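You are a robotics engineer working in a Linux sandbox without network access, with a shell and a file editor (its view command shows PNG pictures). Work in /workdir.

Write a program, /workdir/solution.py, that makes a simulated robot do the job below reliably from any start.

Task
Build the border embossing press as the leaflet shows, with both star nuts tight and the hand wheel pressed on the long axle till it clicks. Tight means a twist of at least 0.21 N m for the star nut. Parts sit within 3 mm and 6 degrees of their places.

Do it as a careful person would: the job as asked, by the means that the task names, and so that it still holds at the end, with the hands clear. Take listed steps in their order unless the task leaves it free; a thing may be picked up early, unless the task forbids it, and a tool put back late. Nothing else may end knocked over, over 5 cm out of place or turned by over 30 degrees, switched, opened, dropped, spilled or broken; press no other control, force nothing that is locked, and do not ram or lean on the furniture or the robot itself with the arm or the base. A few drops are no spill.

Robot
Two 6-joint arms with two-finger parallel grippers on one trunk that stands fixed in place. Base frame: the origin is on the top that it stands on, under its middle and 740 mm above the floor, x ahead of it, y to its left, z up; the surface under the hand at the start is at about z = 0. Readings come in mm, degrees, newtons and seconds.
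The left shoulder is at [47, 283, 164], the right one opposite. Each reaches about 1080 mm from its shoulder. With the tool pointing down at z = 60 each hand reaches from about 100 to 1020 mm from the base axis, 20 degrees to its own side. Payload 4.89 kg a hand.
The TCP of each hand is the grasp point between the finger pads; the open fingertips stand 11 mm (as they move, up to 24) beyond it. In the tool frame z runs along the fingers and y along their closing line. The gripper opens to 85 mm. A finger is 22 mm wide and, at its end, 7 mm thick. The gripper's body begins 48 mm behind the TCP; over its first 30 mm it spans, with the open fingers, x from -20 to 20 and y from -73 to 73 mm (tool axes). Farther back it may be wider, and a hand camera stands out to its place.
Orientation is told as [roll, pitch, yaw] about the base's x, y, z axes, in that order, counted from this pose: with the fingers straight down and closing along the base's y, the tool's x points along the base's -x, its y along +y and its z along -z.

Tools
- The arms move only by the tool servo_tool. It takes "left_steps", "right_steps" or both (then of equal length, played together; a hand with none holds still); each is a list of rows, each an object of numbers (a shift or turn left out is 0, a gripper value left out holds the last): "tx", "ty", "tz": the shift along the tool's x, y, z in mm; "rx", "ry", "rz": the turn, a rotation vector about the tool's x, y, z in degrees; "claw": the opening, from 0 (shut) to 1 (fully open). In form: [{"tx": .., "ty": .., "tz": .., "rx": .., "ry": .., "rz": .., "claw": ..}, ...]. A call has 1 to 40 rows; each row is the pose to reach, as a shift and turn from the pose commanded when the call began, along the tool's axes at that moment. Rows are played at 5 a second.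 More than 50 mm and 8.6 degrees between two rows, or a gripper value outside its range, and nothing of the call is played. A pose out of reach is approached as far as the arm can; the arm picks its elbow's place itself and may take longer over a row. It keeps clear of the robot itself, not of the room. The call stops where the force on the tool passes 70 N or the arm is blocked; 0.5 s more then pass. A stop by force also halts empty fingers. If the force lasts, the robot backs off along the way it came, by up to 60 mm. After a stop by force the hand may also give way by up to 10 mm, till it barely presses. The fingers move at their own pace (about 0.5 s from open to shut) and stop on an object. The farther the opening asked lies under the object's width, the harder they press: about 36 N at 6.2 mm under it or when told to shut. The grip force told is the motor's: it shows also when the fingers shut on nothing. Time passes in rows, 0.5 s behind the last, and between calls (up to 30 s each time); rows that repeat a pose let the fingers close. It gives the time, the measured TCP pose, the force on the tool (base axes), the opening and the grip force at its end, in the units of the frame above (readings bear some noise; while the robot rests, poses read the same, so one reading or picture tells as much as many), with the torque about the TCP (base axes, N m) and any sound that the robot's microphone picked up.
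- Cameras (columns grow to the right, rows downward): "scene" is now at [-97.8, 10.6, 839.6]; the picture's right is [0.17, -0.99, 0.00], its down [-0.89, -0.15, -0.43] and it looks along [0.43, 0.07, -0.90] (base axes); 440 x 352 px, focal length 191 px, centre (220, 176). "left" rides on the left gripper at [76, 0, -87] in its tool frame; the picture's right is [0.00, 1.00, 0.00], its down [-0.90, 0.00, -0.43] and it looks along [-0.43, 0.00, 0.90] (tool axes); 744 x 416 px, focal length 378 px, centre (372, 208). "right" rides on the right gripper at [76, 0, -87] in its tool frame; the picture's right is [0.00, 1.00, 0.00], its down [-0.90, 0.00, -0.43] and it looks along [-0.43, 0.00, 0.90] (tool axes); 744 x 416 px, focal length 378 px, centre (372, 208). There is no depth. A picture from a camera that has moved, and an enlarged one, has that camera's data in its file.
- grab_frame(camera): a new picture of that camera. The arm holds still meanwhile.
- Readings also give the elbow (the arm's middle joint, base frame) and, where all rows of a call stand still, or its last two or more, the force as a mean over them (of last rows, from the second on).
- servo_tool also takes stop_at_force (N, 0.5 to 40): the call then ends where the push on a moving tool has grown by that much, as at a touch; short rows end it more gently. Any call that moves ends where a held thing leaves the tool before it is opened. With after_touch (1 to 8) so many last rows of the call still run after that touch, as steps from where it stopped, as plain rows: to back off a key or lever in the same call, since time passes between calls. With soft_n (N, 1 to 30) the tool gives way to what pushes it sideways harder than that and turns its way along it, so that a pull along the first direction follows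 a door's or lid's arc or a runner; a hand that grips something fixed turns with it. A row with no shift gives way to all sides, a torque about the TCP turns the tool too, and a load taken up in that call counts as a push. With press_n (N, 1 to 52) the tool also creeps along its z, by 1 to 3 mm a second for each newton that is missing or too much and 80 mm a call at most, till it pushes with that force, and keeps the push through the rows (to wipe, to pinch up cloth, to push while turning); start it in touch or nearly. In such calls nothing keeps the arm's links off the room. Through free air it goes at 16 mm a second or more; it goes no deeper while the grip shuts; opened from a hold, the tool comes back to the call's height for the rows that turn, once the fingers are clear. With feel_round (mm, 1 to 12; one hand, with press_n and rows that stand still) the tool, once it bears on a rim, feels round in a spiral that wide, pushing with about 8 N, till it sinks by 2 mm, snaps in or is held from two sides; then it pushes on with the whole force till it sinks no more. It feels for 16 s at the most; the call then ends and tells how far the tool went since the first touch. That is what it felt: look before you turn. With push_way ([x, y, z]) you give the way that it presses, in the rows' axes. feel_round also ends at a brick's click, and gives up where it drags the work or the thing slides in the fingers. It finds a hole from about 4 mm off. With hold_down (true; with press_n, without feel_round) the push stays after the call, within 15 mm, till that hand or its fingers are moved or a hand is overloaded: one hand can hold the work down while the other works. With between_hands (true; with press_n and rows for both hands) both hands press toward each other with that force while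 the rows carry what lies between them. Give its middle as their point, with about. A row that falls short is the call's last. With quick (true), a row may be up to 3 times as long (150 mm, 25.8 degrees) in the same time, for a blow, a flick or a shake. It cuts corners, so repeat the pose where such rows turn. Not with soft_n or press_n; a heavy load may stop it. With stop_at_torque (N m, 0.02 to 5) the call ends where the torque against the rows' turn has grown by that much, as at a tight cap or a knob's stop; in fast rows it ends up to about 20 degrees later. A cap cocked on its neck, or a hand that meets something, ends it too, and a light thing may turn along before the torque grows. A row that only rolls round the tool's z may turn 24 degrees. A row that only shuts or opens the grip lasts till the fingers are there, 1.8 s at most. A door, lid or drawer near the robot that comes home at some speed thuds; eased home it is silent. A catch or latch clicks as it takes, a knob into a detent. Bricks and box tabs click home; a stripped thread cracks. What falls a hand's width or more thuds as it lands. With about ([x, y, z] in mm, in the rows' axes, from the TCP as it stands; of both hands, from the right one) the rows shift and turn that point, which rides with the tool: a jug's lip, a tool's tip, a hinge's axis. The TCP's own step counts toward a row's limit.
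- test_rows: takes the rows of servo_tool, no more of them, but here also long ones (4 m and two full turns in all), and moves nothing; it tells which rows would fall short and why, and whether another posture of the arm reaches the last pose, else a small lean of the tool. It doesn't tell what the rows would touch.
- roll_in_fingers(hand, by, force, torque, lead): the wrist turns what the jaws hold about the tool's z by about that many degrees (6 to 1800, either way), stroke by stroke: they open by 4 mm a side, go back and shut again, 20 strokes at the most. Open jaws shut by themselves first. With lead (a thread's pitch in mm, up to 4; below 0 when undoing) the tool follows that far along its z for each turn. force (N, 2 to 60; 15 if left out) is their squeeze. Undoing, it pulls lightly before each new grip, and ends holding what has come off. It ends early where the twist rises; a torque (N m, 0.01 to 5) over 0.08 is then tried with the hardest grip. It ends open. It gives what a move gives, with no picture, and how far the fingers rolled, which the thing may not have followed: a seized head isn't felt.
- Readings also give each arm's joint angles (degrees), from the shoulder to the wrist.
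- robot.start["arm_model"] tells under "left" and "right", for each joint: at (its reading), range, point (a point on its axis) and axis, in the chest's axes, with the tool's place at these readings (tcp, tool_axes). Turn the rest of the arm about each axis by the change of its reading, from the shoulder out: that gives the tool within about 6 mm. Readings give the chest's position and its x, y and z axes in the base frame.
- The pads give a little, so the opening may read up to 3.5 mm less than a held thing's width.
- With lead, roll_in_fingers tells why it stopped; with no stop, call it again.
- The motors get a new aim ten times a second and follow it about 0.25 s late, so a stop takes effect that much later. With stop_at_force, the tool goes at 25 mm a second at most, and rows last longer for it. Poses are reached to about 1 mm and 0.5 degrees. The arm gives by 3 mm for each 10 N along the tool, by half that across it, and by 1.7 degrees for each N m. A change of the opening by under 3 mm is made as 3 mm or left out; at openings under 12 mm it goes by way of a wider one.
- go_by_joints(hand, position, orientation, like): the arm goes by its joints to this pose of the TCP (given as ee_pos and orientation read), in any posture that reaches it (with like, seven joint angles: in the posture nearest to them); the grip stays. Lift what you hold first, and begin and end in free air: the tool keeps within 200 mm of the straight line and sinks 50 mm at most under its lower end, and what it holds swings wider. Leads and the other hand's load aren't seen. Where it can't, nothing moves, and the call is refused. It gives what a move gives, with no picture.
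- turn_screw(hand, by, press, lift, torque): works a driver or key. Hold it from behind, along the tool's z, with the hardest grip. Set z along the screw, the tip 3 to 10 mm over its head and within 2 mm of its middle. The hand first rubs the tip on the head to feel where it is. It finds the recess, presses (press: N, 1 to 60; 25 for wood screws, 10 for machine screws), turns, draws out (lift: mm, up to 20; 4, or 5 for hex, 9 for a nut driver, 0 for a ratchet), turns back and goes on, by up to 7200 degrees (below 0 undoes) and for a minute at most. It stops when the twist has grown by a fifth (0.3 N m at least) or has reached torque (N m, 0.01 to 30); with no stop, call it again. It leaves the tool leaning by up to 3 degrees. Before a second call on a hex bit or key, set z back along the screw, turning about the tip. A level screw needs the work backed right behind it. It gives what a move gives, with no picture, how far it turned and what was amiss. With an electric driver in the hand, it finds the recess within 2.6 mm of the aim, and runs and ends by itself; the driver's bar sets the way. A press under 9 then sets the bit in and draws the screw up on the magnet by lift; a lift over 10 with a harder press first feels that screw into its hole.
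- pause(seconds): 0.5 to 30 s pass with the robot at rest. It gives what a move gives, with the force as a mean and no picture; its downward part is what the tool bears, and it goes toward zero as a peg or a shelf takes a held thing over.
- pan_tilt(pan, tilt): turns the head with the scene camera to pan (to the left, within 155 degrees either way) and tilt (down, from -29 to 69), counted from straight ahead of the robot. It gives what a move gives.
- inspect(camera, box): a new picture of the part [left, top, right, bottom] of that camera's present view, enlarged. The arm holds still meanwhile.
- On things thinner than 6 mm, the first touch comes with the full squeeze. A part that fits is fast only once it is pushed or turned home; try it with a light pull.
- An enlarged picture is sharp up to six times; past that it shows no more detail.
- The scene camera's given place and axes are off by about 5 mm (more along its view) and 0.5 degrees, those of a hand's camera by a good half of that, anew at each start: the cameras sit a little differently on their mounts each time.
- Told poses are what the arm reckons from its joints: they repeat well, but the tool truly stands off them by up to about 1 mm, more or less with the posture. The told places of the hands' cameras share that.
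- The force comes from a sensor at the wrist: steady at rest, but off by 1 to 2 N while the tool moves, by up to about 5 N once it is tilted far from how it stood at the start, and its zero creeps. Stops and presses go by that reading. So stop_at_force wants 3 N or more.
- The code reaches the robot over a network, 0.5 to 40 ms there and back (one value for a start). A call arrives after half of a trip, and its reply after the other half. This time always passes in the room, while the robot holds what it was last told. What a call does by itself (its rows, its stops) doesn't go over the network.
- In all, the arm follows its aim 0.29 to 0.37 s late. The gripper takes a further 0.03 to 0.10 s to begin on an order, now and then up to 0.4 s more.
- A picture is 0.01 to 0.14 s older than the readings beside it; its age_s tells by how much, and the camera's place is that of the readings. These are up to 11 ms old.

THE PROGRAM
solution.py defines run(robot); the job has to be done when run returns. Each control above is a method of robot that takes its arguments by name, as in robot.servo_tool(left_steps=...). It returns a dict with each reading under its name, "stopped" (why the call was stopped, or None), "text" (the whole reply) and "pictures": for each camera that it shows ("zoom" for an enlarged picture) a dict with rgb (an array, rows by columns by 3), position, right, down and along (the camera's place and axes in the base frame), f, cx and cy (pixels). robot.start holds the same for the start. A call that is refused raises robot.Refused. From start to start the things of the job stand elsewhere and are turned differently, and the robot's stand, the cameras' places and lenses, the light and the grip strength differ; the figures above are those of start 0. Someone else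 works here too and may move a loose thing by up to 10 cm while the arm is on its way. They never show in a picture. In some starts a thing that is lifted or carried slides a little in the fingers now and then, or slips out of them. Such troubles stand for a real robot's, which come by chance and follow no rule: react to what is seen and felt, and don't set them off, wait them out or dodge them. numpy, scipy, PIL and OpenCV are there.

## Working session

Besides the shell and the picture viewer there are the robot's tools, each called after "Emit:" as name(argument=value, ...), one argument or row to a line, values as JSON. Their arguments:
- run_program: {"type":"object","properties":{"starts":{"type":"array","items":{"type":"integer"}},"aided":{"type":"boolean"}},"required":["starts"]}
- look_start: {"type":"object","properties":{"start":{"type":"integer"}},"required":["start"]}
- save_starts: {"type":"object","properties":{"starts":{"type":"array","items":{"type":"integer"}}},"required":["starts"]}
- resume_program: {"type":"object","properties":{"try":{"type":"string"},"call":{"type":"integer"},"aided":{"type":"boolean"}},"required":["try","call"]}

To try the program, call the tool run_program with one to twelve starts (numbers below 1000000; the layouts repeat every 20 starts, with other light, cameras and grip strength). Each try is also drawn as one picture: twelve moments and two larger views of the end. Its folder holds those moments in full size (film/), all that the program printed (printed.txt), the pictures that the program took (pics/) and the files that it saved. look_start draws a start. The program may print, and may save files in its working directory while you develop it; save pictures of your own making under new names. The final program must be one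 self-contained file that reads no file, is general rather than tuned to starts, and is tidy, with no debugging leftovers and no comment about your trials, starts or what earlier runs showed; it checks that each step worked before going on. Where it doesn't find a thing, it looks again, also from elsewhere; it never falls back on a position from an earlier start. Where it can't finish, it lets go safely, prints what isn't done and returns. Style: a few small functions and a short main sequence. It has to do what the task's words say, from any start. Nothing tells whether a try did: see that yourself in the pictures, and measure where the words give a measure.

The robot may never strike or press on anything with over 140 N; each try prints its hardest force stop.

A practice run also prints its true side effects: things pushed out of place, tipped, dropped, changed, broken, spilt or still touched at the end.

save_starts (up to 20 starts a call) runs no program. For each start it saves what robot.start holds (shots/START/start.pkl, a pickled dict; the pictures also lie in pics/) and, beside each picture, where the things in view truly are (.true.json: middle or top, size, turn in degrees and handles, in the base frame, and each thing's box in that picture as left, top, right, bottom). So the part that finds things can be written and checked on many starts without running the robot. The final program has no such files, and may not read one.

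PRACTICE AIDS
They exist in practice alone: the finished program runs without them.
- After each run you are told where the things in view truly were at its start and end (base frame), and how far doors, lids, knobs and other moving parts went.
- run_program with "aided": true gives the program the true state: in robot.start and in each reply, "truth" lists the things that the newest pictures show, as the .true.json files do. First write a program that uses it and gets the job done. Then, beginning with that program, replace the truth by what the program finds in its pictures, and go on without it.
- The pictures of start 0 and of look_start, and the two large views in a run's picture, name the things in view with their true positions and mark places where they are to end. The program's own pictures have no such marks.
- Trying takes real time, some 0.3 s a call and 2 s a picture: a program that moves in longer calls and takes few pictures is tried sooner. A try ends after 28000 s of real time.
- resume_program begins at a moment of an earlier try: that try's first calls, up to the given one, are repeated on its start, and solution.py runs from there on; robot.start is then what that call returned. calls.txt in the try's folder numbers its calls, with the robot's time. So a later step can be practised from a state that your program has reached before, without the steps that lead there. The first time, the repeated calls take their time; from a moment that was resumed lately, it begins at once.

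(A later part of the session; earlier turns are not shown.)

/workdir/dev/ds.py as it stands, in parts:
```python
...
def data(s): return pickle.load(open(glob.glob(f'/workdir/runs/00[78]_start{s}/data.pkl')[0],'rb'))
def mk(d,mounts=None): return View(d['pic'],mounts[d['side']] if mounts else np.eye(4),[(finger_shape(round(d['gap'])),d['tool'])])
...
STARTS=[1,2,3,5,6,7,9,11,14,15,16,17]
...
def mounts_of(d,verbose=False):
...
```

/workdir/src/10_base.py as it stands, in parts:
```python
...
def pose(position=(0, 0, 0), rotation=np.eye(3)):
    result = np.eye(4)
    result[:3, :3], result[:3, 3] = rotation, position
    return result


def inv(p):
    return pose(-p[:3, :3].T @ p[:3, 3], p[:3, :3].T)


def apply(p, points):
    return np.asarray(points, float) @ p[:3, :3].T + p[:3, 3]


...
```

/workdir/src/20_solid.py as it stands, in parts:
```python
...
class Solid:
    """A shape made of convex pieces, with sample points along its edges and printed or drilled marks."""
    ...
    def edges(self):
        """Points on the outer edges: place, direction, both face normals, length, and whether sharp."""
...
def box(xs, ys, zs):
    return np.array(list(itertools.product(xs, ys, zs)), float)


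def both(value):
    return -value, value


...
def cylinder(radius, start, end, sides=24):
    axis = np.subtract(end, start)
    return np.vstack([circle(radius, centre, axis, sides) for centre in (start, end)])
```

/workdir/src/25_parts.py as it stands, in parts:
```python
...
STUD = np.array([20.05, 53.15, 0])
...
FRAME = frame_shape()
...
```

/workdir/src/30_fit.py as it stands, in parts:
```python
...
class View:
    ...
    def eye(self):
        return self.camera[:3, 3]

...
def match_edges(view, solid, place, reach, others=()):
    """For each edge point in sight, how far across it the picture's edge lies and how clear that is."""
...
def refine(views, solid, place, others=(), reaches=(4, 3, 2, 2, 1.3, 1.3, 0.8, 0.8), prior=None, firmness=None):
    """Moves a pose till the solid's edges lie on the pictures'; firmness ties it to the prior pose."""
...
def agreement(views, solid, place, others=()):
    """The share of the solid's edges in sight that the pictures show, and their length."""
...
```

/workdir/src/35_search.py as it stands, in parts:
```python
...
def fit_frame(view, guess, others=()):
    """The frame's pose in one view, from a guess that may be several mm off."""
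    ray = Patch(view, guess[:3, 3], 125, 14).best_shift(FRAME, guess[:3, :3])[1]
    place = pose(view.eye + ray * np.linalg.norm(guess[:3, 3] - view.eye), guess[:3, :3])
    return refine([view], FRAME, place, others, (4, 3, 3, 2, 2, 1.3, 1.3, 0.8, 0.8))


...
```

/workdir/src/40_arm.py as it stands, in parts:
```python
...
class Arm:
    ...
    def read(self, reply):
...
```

```bash
cd /workdir && cut -c1-260 runs/020_start0/printed.txt | head -70; ls runs/020_start0
```

```text
[457] examined star nut 0.88 [-0.1, 0.22, -0.0]
[460] hover right [0.75, 0.0, 19.6] [1.62, -2.04, -12.0] 44.5 [-0.04, -0.01, -0.02, -0.29, 0.44, -0.05] [0.86, 126.22]
[462] down [0.22, -0.35, 0.11, 0.17, 0.05, 0.07] [-0.1, -0.2, 0.5] None
[463] shut 28.1 [-0.2, -0.3, 0.9]
[470]   frame [0.25, 0.49, 0.49, -0.27, 0.3, 0.23] [0.75, 583.03]
[470]   frame [0.53, 0.39, -0.11, 0.08, -0.07, 0.01] [0.84, 65.53]
[470]   part [-1.15, 0.22, -1.04, 0.54, 4.6, -0.52] [[0.89, 106.99], [0.57, 38.55]]
[473]   frame [0.19, 0.5, 0.31, -0.37, 0.46, 0.3] [0.79, 635.76]
[473]   frame [0.38, 0.76, -0.64, 0.08, -0.12, -0.0] [0.86, 74.39]
[473]   part [-0.44, 0.33, -0.38, 0.25, -0.55, -0.75] [[0.86, 111.5], [0.55, 41.04]]
[474]   error [0.16, -0.3, 0.13, -0.36, 0.85, 0.0] [0.45, -0.07, 0.33, 0.28, -0.21, -0.01]
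[475] touch [-0.68, -0.12, 5.87, -0.21, 0.27, -1.28] 28.1 [0.4, -0.5, 1.0] [0.09, 0.09, 0.03] stopped in row 6 (right hand): the force on the tool changed by as much as was asked; the commanded pose now lies on the row's line, as far along as the tool got
[476]   # servo_tool the right tool went since the first touch: [0.1, -0.2, -0.3] / stopped in row 2 (right hand): it sank and bears again, or is held from two sides; the commanded pose is now the measured one
[476] felt [-0.6, -0.14, 5.57, 0.28, 0.35, -1.77] 28.1 [0.0, 1.0, 0.7] [0.06, 0.03, 0.01] stopped in row 2 (right hand): it sank and bears again, or is held from two sides; the commanded pose is now the measured one
[477]   # roll_in_fingers fingers rolled: 720.0 / strokes: 6
[477] rolled [-0.36, -0.18, 0.57, 0.42, 0.77, -2.15] 41.4 [0.0, -0.3, 0.0] [0.05, 0.0, 0.0] None
[478] straight [-1.13, -0.18, 0.33, 1.18, 4.24, -2.11] 41.4 [-0.5, -0.3, 1.0] [0.04, -0.06, 0.0] None
[479]   # roll_in_fingers fingers rolled: 720.0 / strokes: 6
[479] rolled [-0.78, -0.07, -2.17, 1.47, 4.39, -2.1] 39.1 [-0.1, -0.7, 0.8] [0.09, -0.02, 0.01] None
[480] straight [-0.78, -0.07, -2.17, 1.47, 4.39, -2.1] 39.1 [-0.1, -0.7, 0.9] [0.09, -0.03, 0.01] None
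[481]   # roll_in_fingers fingers rolled: 720.0 / strokes: 6
[481] rolled [-1.73, -0.56, -3.77, 1.2, 4.52, -2.61] 39.1 [-0.3, 0.1, 0.4] [-0.03, -0.04, 0.0] None
[482] straight [-1.78, -0.59, -4.77, 0.62, 4.38, -2.13] 39.1 [-0.6, 0.1, 0.8] [-0.03, -0.09, 0.01] None
[483]   # roll_in_fingers fingers rolled: 1.0 / strokes: 2 / stopped: the twist at the wrist rose to the torque asked for
[483] rolled [-1.53, -0.3, -4.18, 0.66, 4.22, -7.13] 39.1 [-0.2, -0.1, 1.0] [0.01, -0.03, -0.01] the twist at the wrist rose to the torque asked for
[484] straight [-1.63, -0.45, -4.18, 0.47, 4.24, -1.83] 39.1 [-0.2, -0.1, 0.3] [0.0, -0.04, 0.01] None
[485] SAVED nuts
[493] examined hand wheel 0.85 [0.52, 0.47, -0.19]
[496] hover right [0.0, -6.62, 19.47] [46.77, 2.73, 74.87] 62.7 [0.06, 0.02, -0.08, -0.11, -0.04, -0.09] [0.86, 194.88]
[498] down [-0.74, -0.9, 0.85, 0.07, 0.49, 0.13] [-1.1, 1.1, 1.0] None
[499] shut 46.7 [5.3, -1.6, 11.4]
[506]   frame [0.03, -1.39, 0.26, 0.05, -0.07, -0.08] [0.75, 375.44]
[506]   frame [0.08, -0.16, -0.17, -0.17, -0.07, -0.02] [0.94, 153.69]
[506]   part [-0.83, -0.0, 0.0, -0.26, 1.55, -1.26] [[0.51, 174.64], [0.86, 184.18]]
[509]   frame [0.23, -1.7, 0.38, 0.0, 0.01, -0.01] [0.71, 381.65]
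[509]   frame [0.07, -0.13, -0.17, -0.19, -0.05, 0.01] [0.94, 160.59]
[509]   part [-0.24, 0.03, 0.3, 0.33, 0.35, -0.36] [[0.59, 169.69], [0.84, 172.94]]
[510]   error [0.84, -0.32, 1.43, -0.15, -0.0, 0.59] [-0.38, -0.27, 0.35, -0.05, 0.0, 0.09]
[510] SAVED wheel
[511] push [0.23, -1.03, -0.17, 0.06, 2.84, -0.23] 46.7 [1.3, -2.8, 0.2] [0.04, 0.13, 0.07] stopped in row 9 (right hand): the force on the tool changed by as much as was asked; the commanded pose now lies on the row's line, as far along as the tool got
[513]   frame [0.1, -1.58, 0.64, 0.04, -0.03, -0.03] [0.7, 469.79]
[513]   frame [0.09, -0.13, -0.11, -0.14, -0.04, 0.0] [0.93, 164.82]
[513]   part [0.65, 0.95, -0.28, 2.3, -0.29, 2.29] [[0.83, 173.47], [0.72, 90.39]]
[513] seen [0.88, -0.08, -0.45, 2.3, 2.55, 2.11] 46.7 [1.3, -2.8, 0.2] [0.04, 0.13, 0.07] stopped in row 9 (right hand): the force on the tool changed by as much as was asked; the commanded pose now lies on the row's line, as far along as the tool got
[514] push [0.89, -0.08, -0.23, 1.81, 2.64, 1.85] 46.7 [0.9, -2.1, -0.2] [-0.08, 0.07, 0.03] stopped in row 3 (right hand): the force on the tool changed by as much as was asked; the commanded pose now lies on the row's line, as far along as the tool got
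[516]   frame [0.03, -1.85, 0.65, 0.01, -0.03, -0.04] [0.71, 469.85]
[516]   frame [0.08, -0.12, -0.13, -0.16, -0.05, 0.01] [0.94, 164.81]
[516]   part [0.01, 0.12, 0.03, 0.1, -0.08, 0.03] [[0.87, 173.48], [0.71, 90.43]]
[516] seen [0.9, 0.03, -0.2, 1.91, 2.56, 1.88] 46.7 [0.9, -2.1, -0.2] [-0.08, 0.07, 0.03] stopped in row 3 (right hand): the force on the tool changed by as much as was asked; the commanded pose now lies on the row's line, as far along as the tool got
[517] push [1.37, -0.02, -0.0, 1.31, 2.65, 1.82] 46.7 [0.3, -3.5, 0.4] [-0.11, 0.01, 0.03] stopped in row 3 (right hand): the force on the tool changed by as much as was asked; the commanded pose now lies on the row's line, as far along as the tool got
[519]   frame [0.15, -1.57, 0.44, -0.01, -0.12, -0.14] [0.76, 476.13]
[519]   frame [0.05, -0.1, -0.12, -0.17, -0.05, 0.0] [0.95, 166.85]
[519]   part [0.12, 0.04, -0.05, 0.31, -0.01, 0.05] [[0.87, 166.66], [0.63, 87.66]]
[519] seen [1.49, 0.02, -0.05, 1.61, 2.64, 1.87] 46.7 [0.3, -3.5, 0.4] [-0.11, 0.01, 0.03] stopped in row 3 (right hand): the force on the tool changed by as much as was asked; the commanded pose now lies on the row's line, as far along as the tool got
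[520] push [1.21, 0.82, -0.07, 0.91, 2.64, 1.76] 46.7 [0.8, -14.8, 0.4] [-0.36, 0.12, 0.09] None
[522]   frame [-0.15, -1.76, 0.34, -0.03, -0.16, -0.11] [0.73, 482.78]
[522]   frame [0.11, -0.11, -0.12, -0.15, -0.04, 0.01] [0.94, 163.55]
[522]   part [0.1, 0.08, -0.09, 0.36, -0.11, -0.79] [[0.88, 169.31], [0.53, 85.25]]
[522] seen [1.31, 0.91, -0.16, 1.29, 2.52, 0.98] 46.7 [0.8, -14.8, 0.4] [-0.36, 0.12, 0.09] None
[523]   # servo_tool heard: snap
[523] push [0.85, 1.85, -0.36, 0.7, 2.7, 0.86] 46.7 [1.2, -27.5, 0.5] [-0.53, 0.17, 0.05] None
[525]   frame [-0.11, -1.45, 0.48, 0.03, -0.16, -0.13] [0.71, 469.41]
[525]   frame [0.03, 0.11, -0.14, -0.17, -0.05, 0.05] [0.93, 172.48]
[525]   part [0.43, 0.39, 0.13, 0.94, 0.24, -0.77] [[0.92, 176.15], [0.61, 76.1]]
[525] seen [1.28, 2.24, -0.23, 1.66, 2.93, 0.11] 46.7 [1.2, -27.5, 0.5] [-0.53, 0.17, 0.05] None
calls.txt
film
film.png
k470.jpg
k473.jpg
k506.jpg
k509.jpg
k513.jpg
k516.jpg
k519.jpg
k522.jpg
k525.jpg
pics
printed.txt
solution.py
state_nuts.pkl
state_wheel.pkl
```

View /workdir/runs/020_start0/film.png

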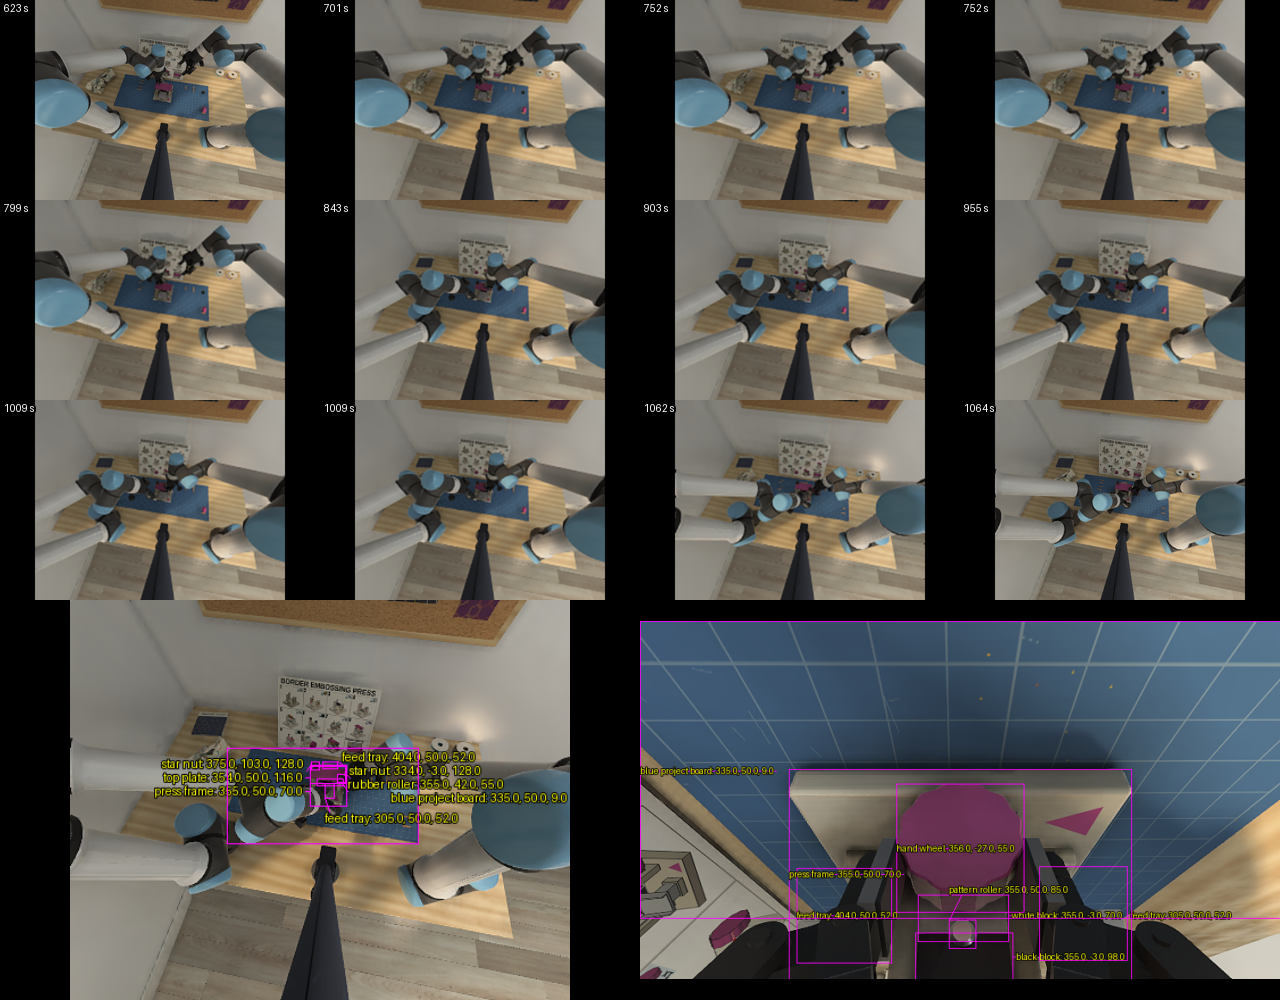

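```bash
cd /workdir && python3 -c "
import cv2,numpy as np
ims=[cv2.imread(f'runs/020_start0/k{n}.jpg') for n in (470,473,509)]
cv2.imwrite('view/a.png',np.vstack(ims))"
```

```text
(no output)
```

View /workdir/view/a.png

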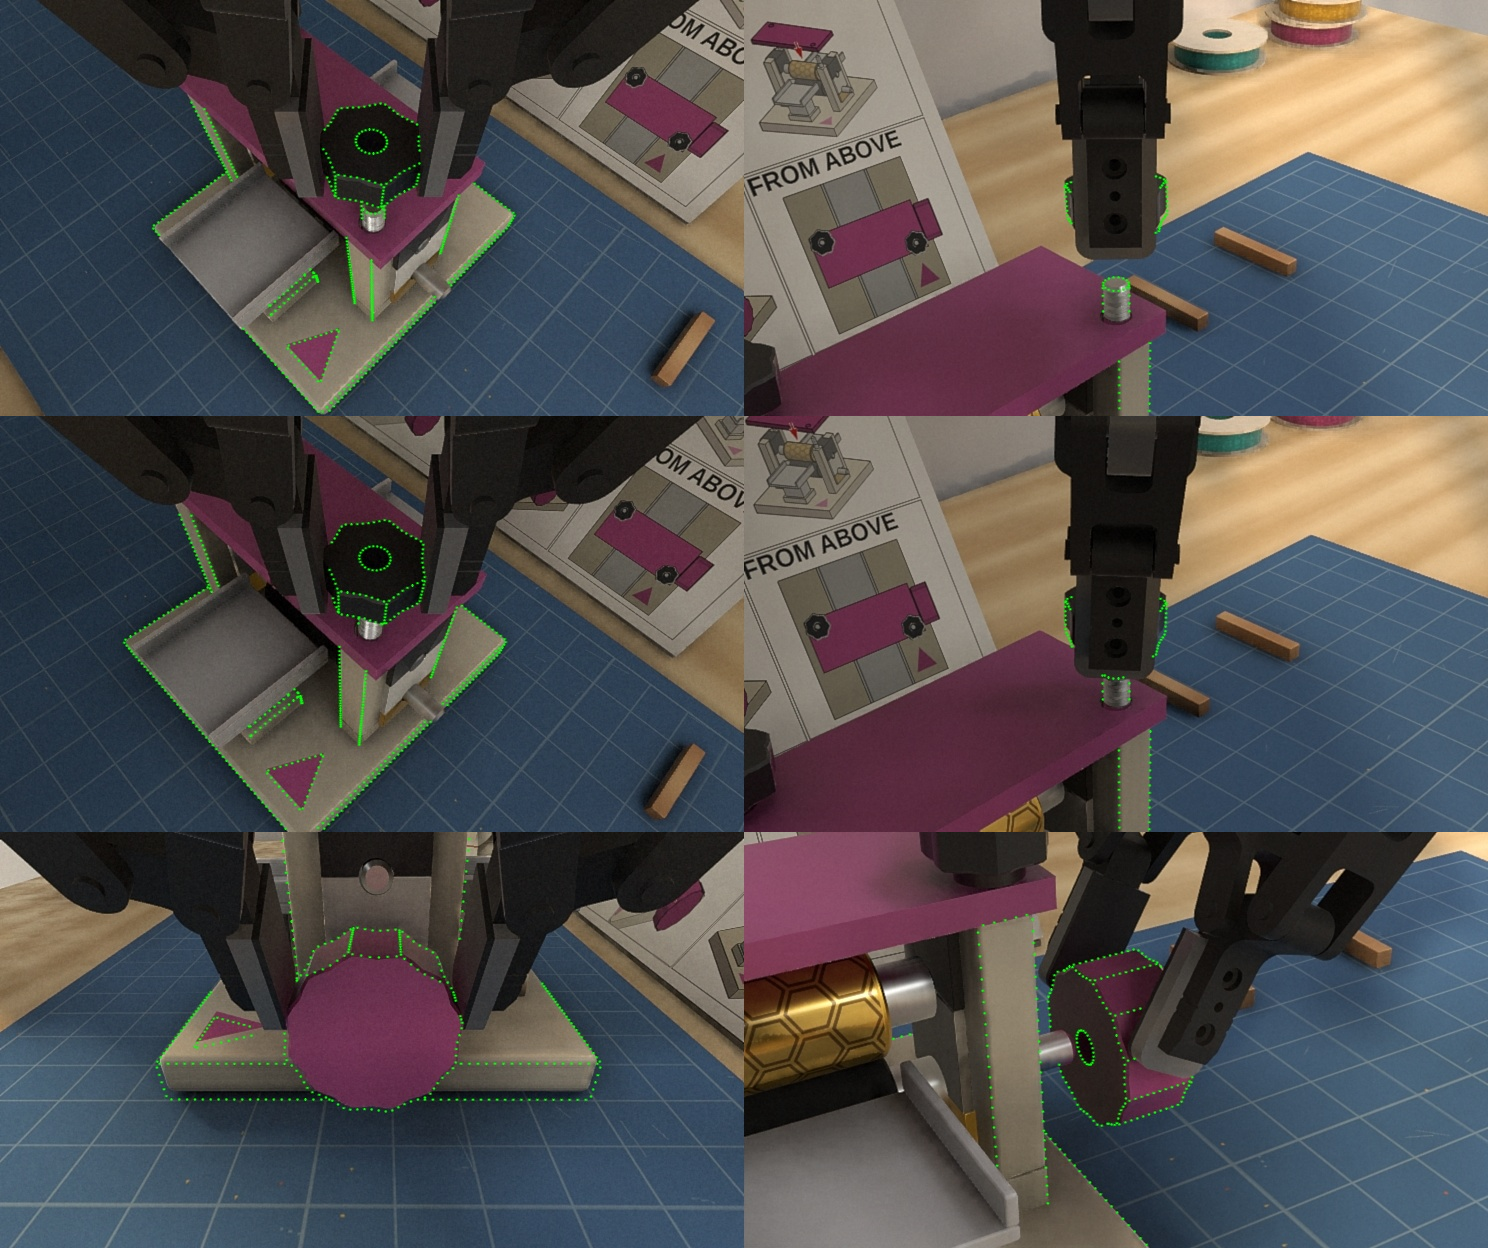

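```bash
cd /workdir && ls runs/020_start0/pics | head -50 | tr '\n' ' '; cat dev/dimfit.py dev/ds.py dev/util.py; cat dev/t7.py
```

```text
508_zoom.json 508_zoom.png 511_zoom.json 511_zoom.png 514_zoom.json 514_zoom.png 523_zoom.json 523_zoom.png 524_zoom.json 524_zoom.png 527_zoom.json 527_zoom.png 528_zoom.json 528_zoom.png 548_zoom.json 548_zoom.png 551_zoom.json 551_zoom.png 554_zoom.json 554_zoom.png 563_zoom.json 563_zoom.png 564_zoom.json 564_zoom.png 566_zoom.json 566_zoom.png 567_zoom.json 567_zoom.png 570_zoom.json 570_zoom.png 571_zoom.json 571_zoom.png 573_zoom.json 573_zoom.png 574_zoom.json 574_zoom.png 576_zoom.json 576_zoom.png 577_zoom.json 577_zoom.png 580_zoom.json 580_zoom.png 581_zoom.json 581_zoom.png 583_zoom.json 583_zoom.png 584_zoom.json 584_zoom.png import sys,inspect,glob; sys.path.insert(0,'/workdir/dev')
from util import *
for f in sorted(glob.glob('/workdir/src/[123]0*.py')): exec(open(f).read())
exec(open('/workdir/dev/models.py').read())
def draw(view,things,others=(),col=(0,255,0),up=1):
    im=cv2.resize(view.rgb[:,:,::-1].copy(),None,fx=up,fy=up)
    for s,p in things:
        P=visible_edges(view,s,p,others)[0]
        for u,v in view.project(P): cv2.circle(im,(int(((u+.5)*up-.5)*16),int(((v+.5)*up-.5)*16)),14,col,-1,cv2.LINE_AA,4)
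    return im
def calib(pics,solid,place,D=np.eye(4),reaches=(8,6,4,3,2,2,1.3,1,0.8,0.8)):
    views=[View(p) for p in pics]
    for reach in reaches:
        for v in views: v.camera=v.told@D
        E=[edge_equations(v,solid,place,reach) for v in views]
        A=np.vstack([np.c_[e[0],e[1]] for e in E]+[np.eye(12)*.3]); b=np.concatenate([e[2] for e in E]+[np.zeros(12)])
        x=np.linalg.lstsq(A,b,rcond=None)[0]; place=nudged(place,x[:6]); D=D@pose(x[6:9],turn(x[9:]))
    for v in views: v.camera=v.told@D
    return place,D,views
def dims(views,fn,place,names,kw={},reaches=(2,1.5,1,1,.8,.8),own=0.):
    k={n:p.default for n,p in inspect.signature(fn).parameters.items() if p.default is not inspect._empty}; k.update(kw)
    places=[place]*len(views)
    from scipy.spatial import cKDTree
    for reach in reaches:
        s=fn(**k); S=s.edges()[0]
        dS=[]
        for n in names:
            S2=fn(**{**k,n:k[n]+0.02}).edges()[0]; dS.append((S2[cKDTree(S2).query(S)[1]]-S)/0.02)
        dS=np.stack(dS,1); dS[np.abs(dS)>1.6]=0; tree=cKDTree(S)
        A=[];b=[];nv=len(views)
        for i,(v,pl) in enumerate(zip(views,places)):
            P,m,miss,cl,w=match_edges(v,s,pl,reach)
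            if not len(P): continue
            w=np.sqrt(w*cl**2/(1+(3*miss/reach)**2)); idx=tree.query(apply(inv(pl),P))[1]
            J=np.einsum('nkj,nj->nk',dS[idx],m@pl[:3,:3]); O=np.zeros((len(P),nv,3)); O[:,i]=m*own
            A.append(np.c_[m,np.radians(np.cross(P-pl[:3,3],m)),J,O.reshape(len(P),-1)]*w[:,None]); b.append(miss*w)
        n=6+len(names); A.append(np.diag([.2]*n+[2.]*(3*nv))); b.append(np.r_[np.zeros(n),-2*np.concatenate([p[:3,3]-place[:3,3] for p in places])])
        x=np.linalg.lstsq(np.vstack(A),np.concatenate(b),rcond=None)[0]
        places=[shifted(nudged(p,x[:6]),x[n+3*i:n+3*i+3]*own) for i,p in enumerate(places)]; place=nudged(place,x[:6])
        for j,nm in enumerate(names): k[nm]+=x[6+j]
    s=fn(**k)
    print(fn.__name__,{n:round(float(k[n]),2) for n in names},'at',place[:3,3].round(2),turn_vector(place[:3,:3]).round(2),'agree',[round(agreement([v],s,p)[0],2) for v,p in zip(views,places)])
    return s,places
import sys,glob,pickle,time; sys.path.insert(0,'/workdir/dev')
for f in sorted(glob.glob('/workdir/src/*.py')): exec(compile(open(f).read(),f,'exec'))
def data(s): return pickle.load(open(glob.glob(f'/workdir/runs/00[78]_start{s}/data.pkl')[0],'rb'))
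def mk(d,mounts=None): return View(d['pic'],mounts[d['side']] if mounts else np.eye(4),[(finger_shape(round(d['gap'])),d['tool'])])
def draw(view,things,others=(),col=(0,255,0),up=1,im=None):
    if im is None: im=cv2.resize(view.rgb[:,:,::-1].copy(),None,fx=up,fy=up)
    for s,p in things:
        for u,v in view.project(visible_edges(view,s,p,others)[0]): cv2.circle(im,(int(((u+.5)*up-.5)*16),int(((v+.5)*up-.5)*16)),12,col,-1,cv2.LINE_AA,4)
    return im
def grid(ims,cols,out='/workdir/view/a.png',scale=1):
    ims=list(ims)+[ims[0]*0]*(-len(ims)%cols); M=np.vstack([np.hstack(ims[i:i+cols]) for i in range(0,len(ims),cols)])
    cv2.imwrite(out,cv2.resize(M,None,fx=scale,fy=scale,interpolation=cv2.INTER_AREA))
STARTS=[1,2,3,5,6,7,9,11,14,15,16,17]
KN={k.name:k for k in (BRASS,WHITE,BLACK,RUBBER,PATTERN,TRAY,PLATE,NUT,WHEEL)}
def mounts_of(d,verbose=False):
    F=np.array([t for t in d['truth'] if t['name']=='press frame'][0]['centre'],float); F[2]=9; M={}
    for side in ('left','right'):
        vs=[mk(v) for v in d['frame'] if v['side']==side]; M[side],p=calibrate(vs,pose(F+[2,-2,0],turn(.5*Z)))
        for v in vs: v.camera=v.told@M[side]
        if verbose: print(side,M[side][:3,3].round(1),turn_vector(M[side][:3,:3]).round(2),difference(pose(F),p).round(2),round(agreement(vs,FRAME,p)[0],2),end=' | ')
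    if verbose: print()
    return M
import json,cv2,numpy as np,glob
def load(path):
    path=path.replace('.png','').replace('.json','')
    d=json.load(open(path+'.json'))
    for k in('position','right','down','along'): d[k]=np.array(d[k],float)
    d['rgb']=cv2.imread(path+'.png')[:,:,::-1].copy(); return d
def ray(p,u,v,rot=False):
    if rot: u=p['rgb'].shape[1]-u; v=p['rgb'].shape[0]-v
    return p['along']+p['right']*(u-p['cx'])/p['f']+p['down']*(v-p['cy'])/p['f']
def hit(p,u,v,axis,val,rot=True):
    d=ray(p,u,v,rot); return p['position']+d*(val-p['position'][axis])/d[axis]
exec(open('dev/ds.py').read())
MM=pickle.load(open('dev/mounts.pkl','rb'))
class A:
    def __init__(s,y): s.foot=np.array([60,y,164.])
def check(b,truth):
    left=list(b.things); out=[]
    for t in truth:
        if t['name'] in KN:
            c=[x for x in left if x.kind.name==t['name'] and np.linalg.norm(x.pose[:3,3]-t['centre'])<(14 if 'rubber' in t['name'] else 7)]
            if c:
                left.remove(c[0]); tl=angle(c[0].pose[:3,2],Z)
                if c[0].kind is WHITE: tl=min(tl,180-tl)
                if c[0].kind.spin is not Y and abs(tl-t['tilt'])>8: out.append(f"TILT {t['name']} {tl:.0f} vs {t['tilt']}")
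                if c[0].kind in(WHEEL,RUBBER) and c[0].pose[1,1]<.98: out.append(f"AXIS {t['name']} {c[0].pose[:3,1].round(2)}")
            else: out.append(f"MISS {t['name']} {t['centre']}")
        if t['name']=='press leaflet': out.append(f"leaf {(b.fixed[-1][1][:2,3]-t['centre'][:2]).round()}")
        if t['name']=='press frame': out.append(f"frame {difference(pose(np.array(t['centre'])-61*Z),b.frame).round(1)[[0,1,2,5]]}")
    return out+[f"FALSE {x.kind.name} {x.pose[:3,3].round()}" for x in left]
if __name__=='__main__':
  for s in [int(a) for a in sys.argv[1:]] or STARTS:
    d=data(s); t0=time.time(); vs=[mk(v) for v in d['survey']]
    for side in ('left','right'):
        mine=[v for v,e in zip(vs,d['survey']) if e['side']==side]; blue=board_colour(mine)
        for v in mine: v.blue=blue
    b=Bench(vs,[A(420),A(-420)]); t1=time.time()
    for v,e in zip(vs,d['survey']): v.camera=v.told@MM[s][e['side']]
    b.scan(vs); print(s,b.board[:2,3].round(),check(b,d['truth']),'%.0fs %.0fs'%(t1-t0,time.time()-t1),flush=True)
```

```bash
cd /workdir && python3 -c "
import cv2,numpy as np
im=cv2.imread('runs/020_start0/pics/566_zoom.png')[::-1,::-1]; print(im.shape)
h,w=im.shape[:2]
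c=im[int(h*.38):int(h*.72),int(w*.18):int(w*.85)]
cv2.imwrite('view/a.png',cv2.resize(c,None,fx=1400/c.shape[1],fy=1400/c.shape[1],interpolation=cv2.INTER_CUBIC))"
```

```text
(416, 744, 3)
```

View /workdir/view/a.png

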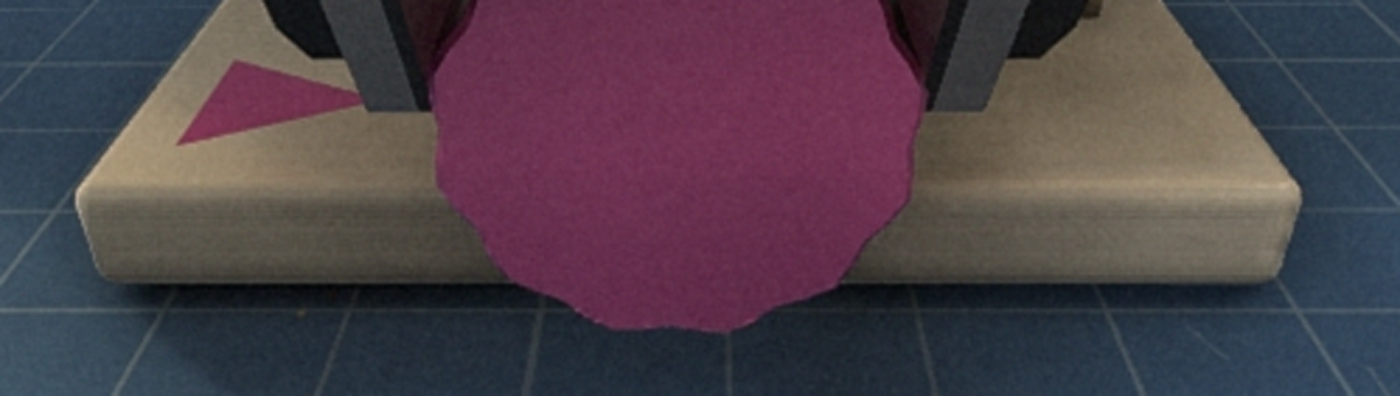

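```bash
cd /workdir && cat > dev/t8.py <<'EOF'
exec(open('dev/ds.py').read())
import inspect
from scipy.spatial import cKDTree
def fr(hx=80.5,hy=75.5,top=16.2,bot=0.,r=2.5,wi=46.35,wo=60.,pi=12.15,po=27.95,ph=102.,sh=121.7,ta=43.6,tb=70.,ty=50.6,tw=13.4,si=33.65,so=66.5,sy=22.5,sz=27.5):
    a=np.radians([0,22.5,45,67.5,90])
    pieces=[np.vstack([box(both(hx-r+r*np.cos(t)*c),both(hy-r+r*np.cos(t)*s),(bot+r-r*np.sin(t),top-r+r*np.sin(t))) for t in a for c,s in zip(np.cos(a),np.sin(a))]).round(6)]
    pieces[0]=np.unique(pieces[0],axis=0)
    for j in both(1):
        wall, stud = (wi * j, wo * j), j * STUD
        pieces += [box((pi * i, po * i), wall, (top-.2, ph)) for i in both(1)]
        pieces += [box(both(pi), wall, (top-.2, 30)), cylinder(4, stud + ph * Z, stud + sh * Z, 16)]
        pieces += [box((a_ * j, (a_ + 4) * j), both(sy), (top-.2, sz)) for a_ in (si, so-4)]
        pieces += [box((si * j, so * j), ((sy-4) * i, sy * i), (top-.2, sz)) for i in both(1)]
    return Solid(pieces, [(np.array([(-ta, -ty, top), (-tb, -ty-tw, top), (-tb, -ty+tw, top)]), Z)], step=3)
k={n:p.default for n,p in inspect.signature(fr).parameters.items()}
names=list(k)
sets=[]
for s in STARTS[:8]:
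    d=data(s); M=mounts_of(d); F=np.array([t for t in d['truth'] if t['name']=='press frame'][0]['centre'],float); F[2]=9
    for v in d['frame']: v=mk(v,M); sets.append([v,fit_frame(v,pose(F))])
for reach in (2,1.5,1,1,.8,.8):
    S=fr(**k); P0=S.edges()[0]; tree=cKDTree(P0); dS=[]
    for n in names:
        S2=fr(**{**k,n:k[n]+0.02}).edges()[0]; dS.append((S2[cKDTree(S2).query(P0)[1]]-P0)/0.02)
    dS=np.stack(dS,1); dS[np.abs(dS)>1.6]=0
    H=np.eye(len(names))*4; g=np.zeros(len(names))
    H[names.index('bot'),names.index('bot')]=1e6
    for e in sets:
        v,pl=e; e[1]=pl=refine([v],S,pl,(),(reach,reach))
        P,m,miss,cl,w=match_edges(v,S,pl,reach); w=np.sqrt(w*cl**2/(1+(3*miss/reach)**2)); idx=tree.query(apply(inv(pl),P))[1]
        J=np.einsum('nkj,nj->nk',dS[idx],m@pl[:3,:3])*w[:,None]; A=np.c_[m,np.radians(np.cross(P-pl[:3,3],m))]*w[:,None]
        A=np.vstack([A,np.diag([3.,3,3,0,0,0])]); J=np.vstack([J,np.zeros((6,len(names)))]); b=np.r_[miss*w,np.zeros(6)]
        Q=J-A@np.linalg.lstsq(A,J,rcond=None)[0]; H+=Q.T@Q; g+=Q.T@b
    x=np.linalg.solve(H,g)
    for n,dx in zip(names,x): k[n]+=dx
    print({n:round(float(v),2) for n,v in k.items()},np.mean([agreement([v],S,p)[0] for v,p in sets]).round(3),flush=True)
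print(np.mean([agreement([v],FRAME,fit_frame(v,p))[0] for v,p in sets]), len(S.planes[0]))
print(data(1)['truth'][-3:])
EOF
OMP_NUM_THREADS=1 timeout 550 python3 dev/t8.py
```

```text
{'hx': 80.58, 'hy': 75.44, 'top': 17.58, 'bot': 0.0, 'r': 3.75, 'wi': 46.5, 'wo': 59.93, 'pi': 12.21, 'po': 27.98, 'ph': 101.83, 'sh': 121.39, 'ta': 43.77, 'tb': 69.42, 'ty': 50.26, 'tw': 13.55, 'si': 33.8, 'so': 66.63, 'sy': 22.44, 'sz': 27.02} 0.766
{'hx': 80.57, 'hy': 75.41, 'top': 17.69, 'bot': 0.0, 'r': 3.77, 'wi': 46.55, 'wo': 59.91, 'pi': 12.22, 'po': 28.0, 'ph': 101.84, 'sh': 121.3, 'ta': 43.78, 'tb': 69.39, 'ty': 50.28, 'tw': 13.53, 'si': 33.82, 'so': 66.65, 'sy': 22.44, 'sz': 27.0} 0.844
{'hx': 80.57, 'hy': 75.4, 'top': 17.67, 'bot': 0.0, 'r': 3.73, 'wi': 46.58, 'wo': 59.91, 'pi': 12.21, 'po': 28.01, 'ph': 101.83, 'sh': 121.25, 'ta': 43.78, 'tb': 69.39, 'ty': 50.3, 'tw': 13.54, 'si': 33.82, 'so': 66.66, 'sy': 22.44, 'sz': 26.97} 0.846
{'hx': 80.57, 'hy': 75.41, 'top': 17.65, 'bot': 0.0, 'r': 3.72, 'wi': 46.61, 'wo': 59.9, 'pi': 12.21, 'po': 28.02, 'ph': 101.81, 'sh': 121.21, 'ta': 43.77, 'tb': 69.39, 'ty': 50.3, 'tw': 13.54, 'si': 33.83, 'so': 66.67, 'sy': 22.44, 'sz': 26.95} 0.846
{'hx': 80.58, 'hy': 75.41, 'top': 17.6, 'bot': 0.0, 'r': 3.7, 'wi': 46.63, 'wo': 59.9, 'pi': 12.21, 'po': 28.03, 'ph': 101.79, 'sh': 121.17, 'ta': 43.77, 'tb': 69.4, 'ty': 50.31, 'tw': 13.55, 'si': 33.83, 'so': 66.67, 'sy': 22.44, 'sz': 26.92} 0.846
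{'hx': 80.58, 'hy': 75.41, 'top': 17.57, 'bot': 0.0, 'r': 3.68, 'wi': 46.65, 'wo': 59.9, 'pi': 12.21, 'po': 28.03, 'ph': 101.78, 'sh': 121.15, 'ta': 43.78, 'tb': 69.41, 'ty': 50.31, 'tw': 13.55, 'si': 33.83, 'so': 66.68, 'sy': 22.44, 'sz': 26.89} 0.845
0.7699270961472867 266
[{'name': 'blue project board', 'centre': [335.0, 0.0, 9.0], 'size': [780.0, 330.0, 17.0], 'yaw': -90.0, 'tilt': 0, 'foot_top_z': [0.0, 17.0]}, {'name': 'press leaflet', 'centre': [633.0, -15.0, 133.0], 'size': [420.0, 193.0, 265.0], 'yaw': -90.0, 'tilt': 0, 'foot_top_z': [0.0, 265.0]}, {'name': 'black block', 'centre': [179.0, -450.0, 13.0], 'size': [21.0, 34.0, 26.0], 'yaw': 0.0, 'tilt': 0, 'foot_top_z': [0.0, 26.0]}]
```

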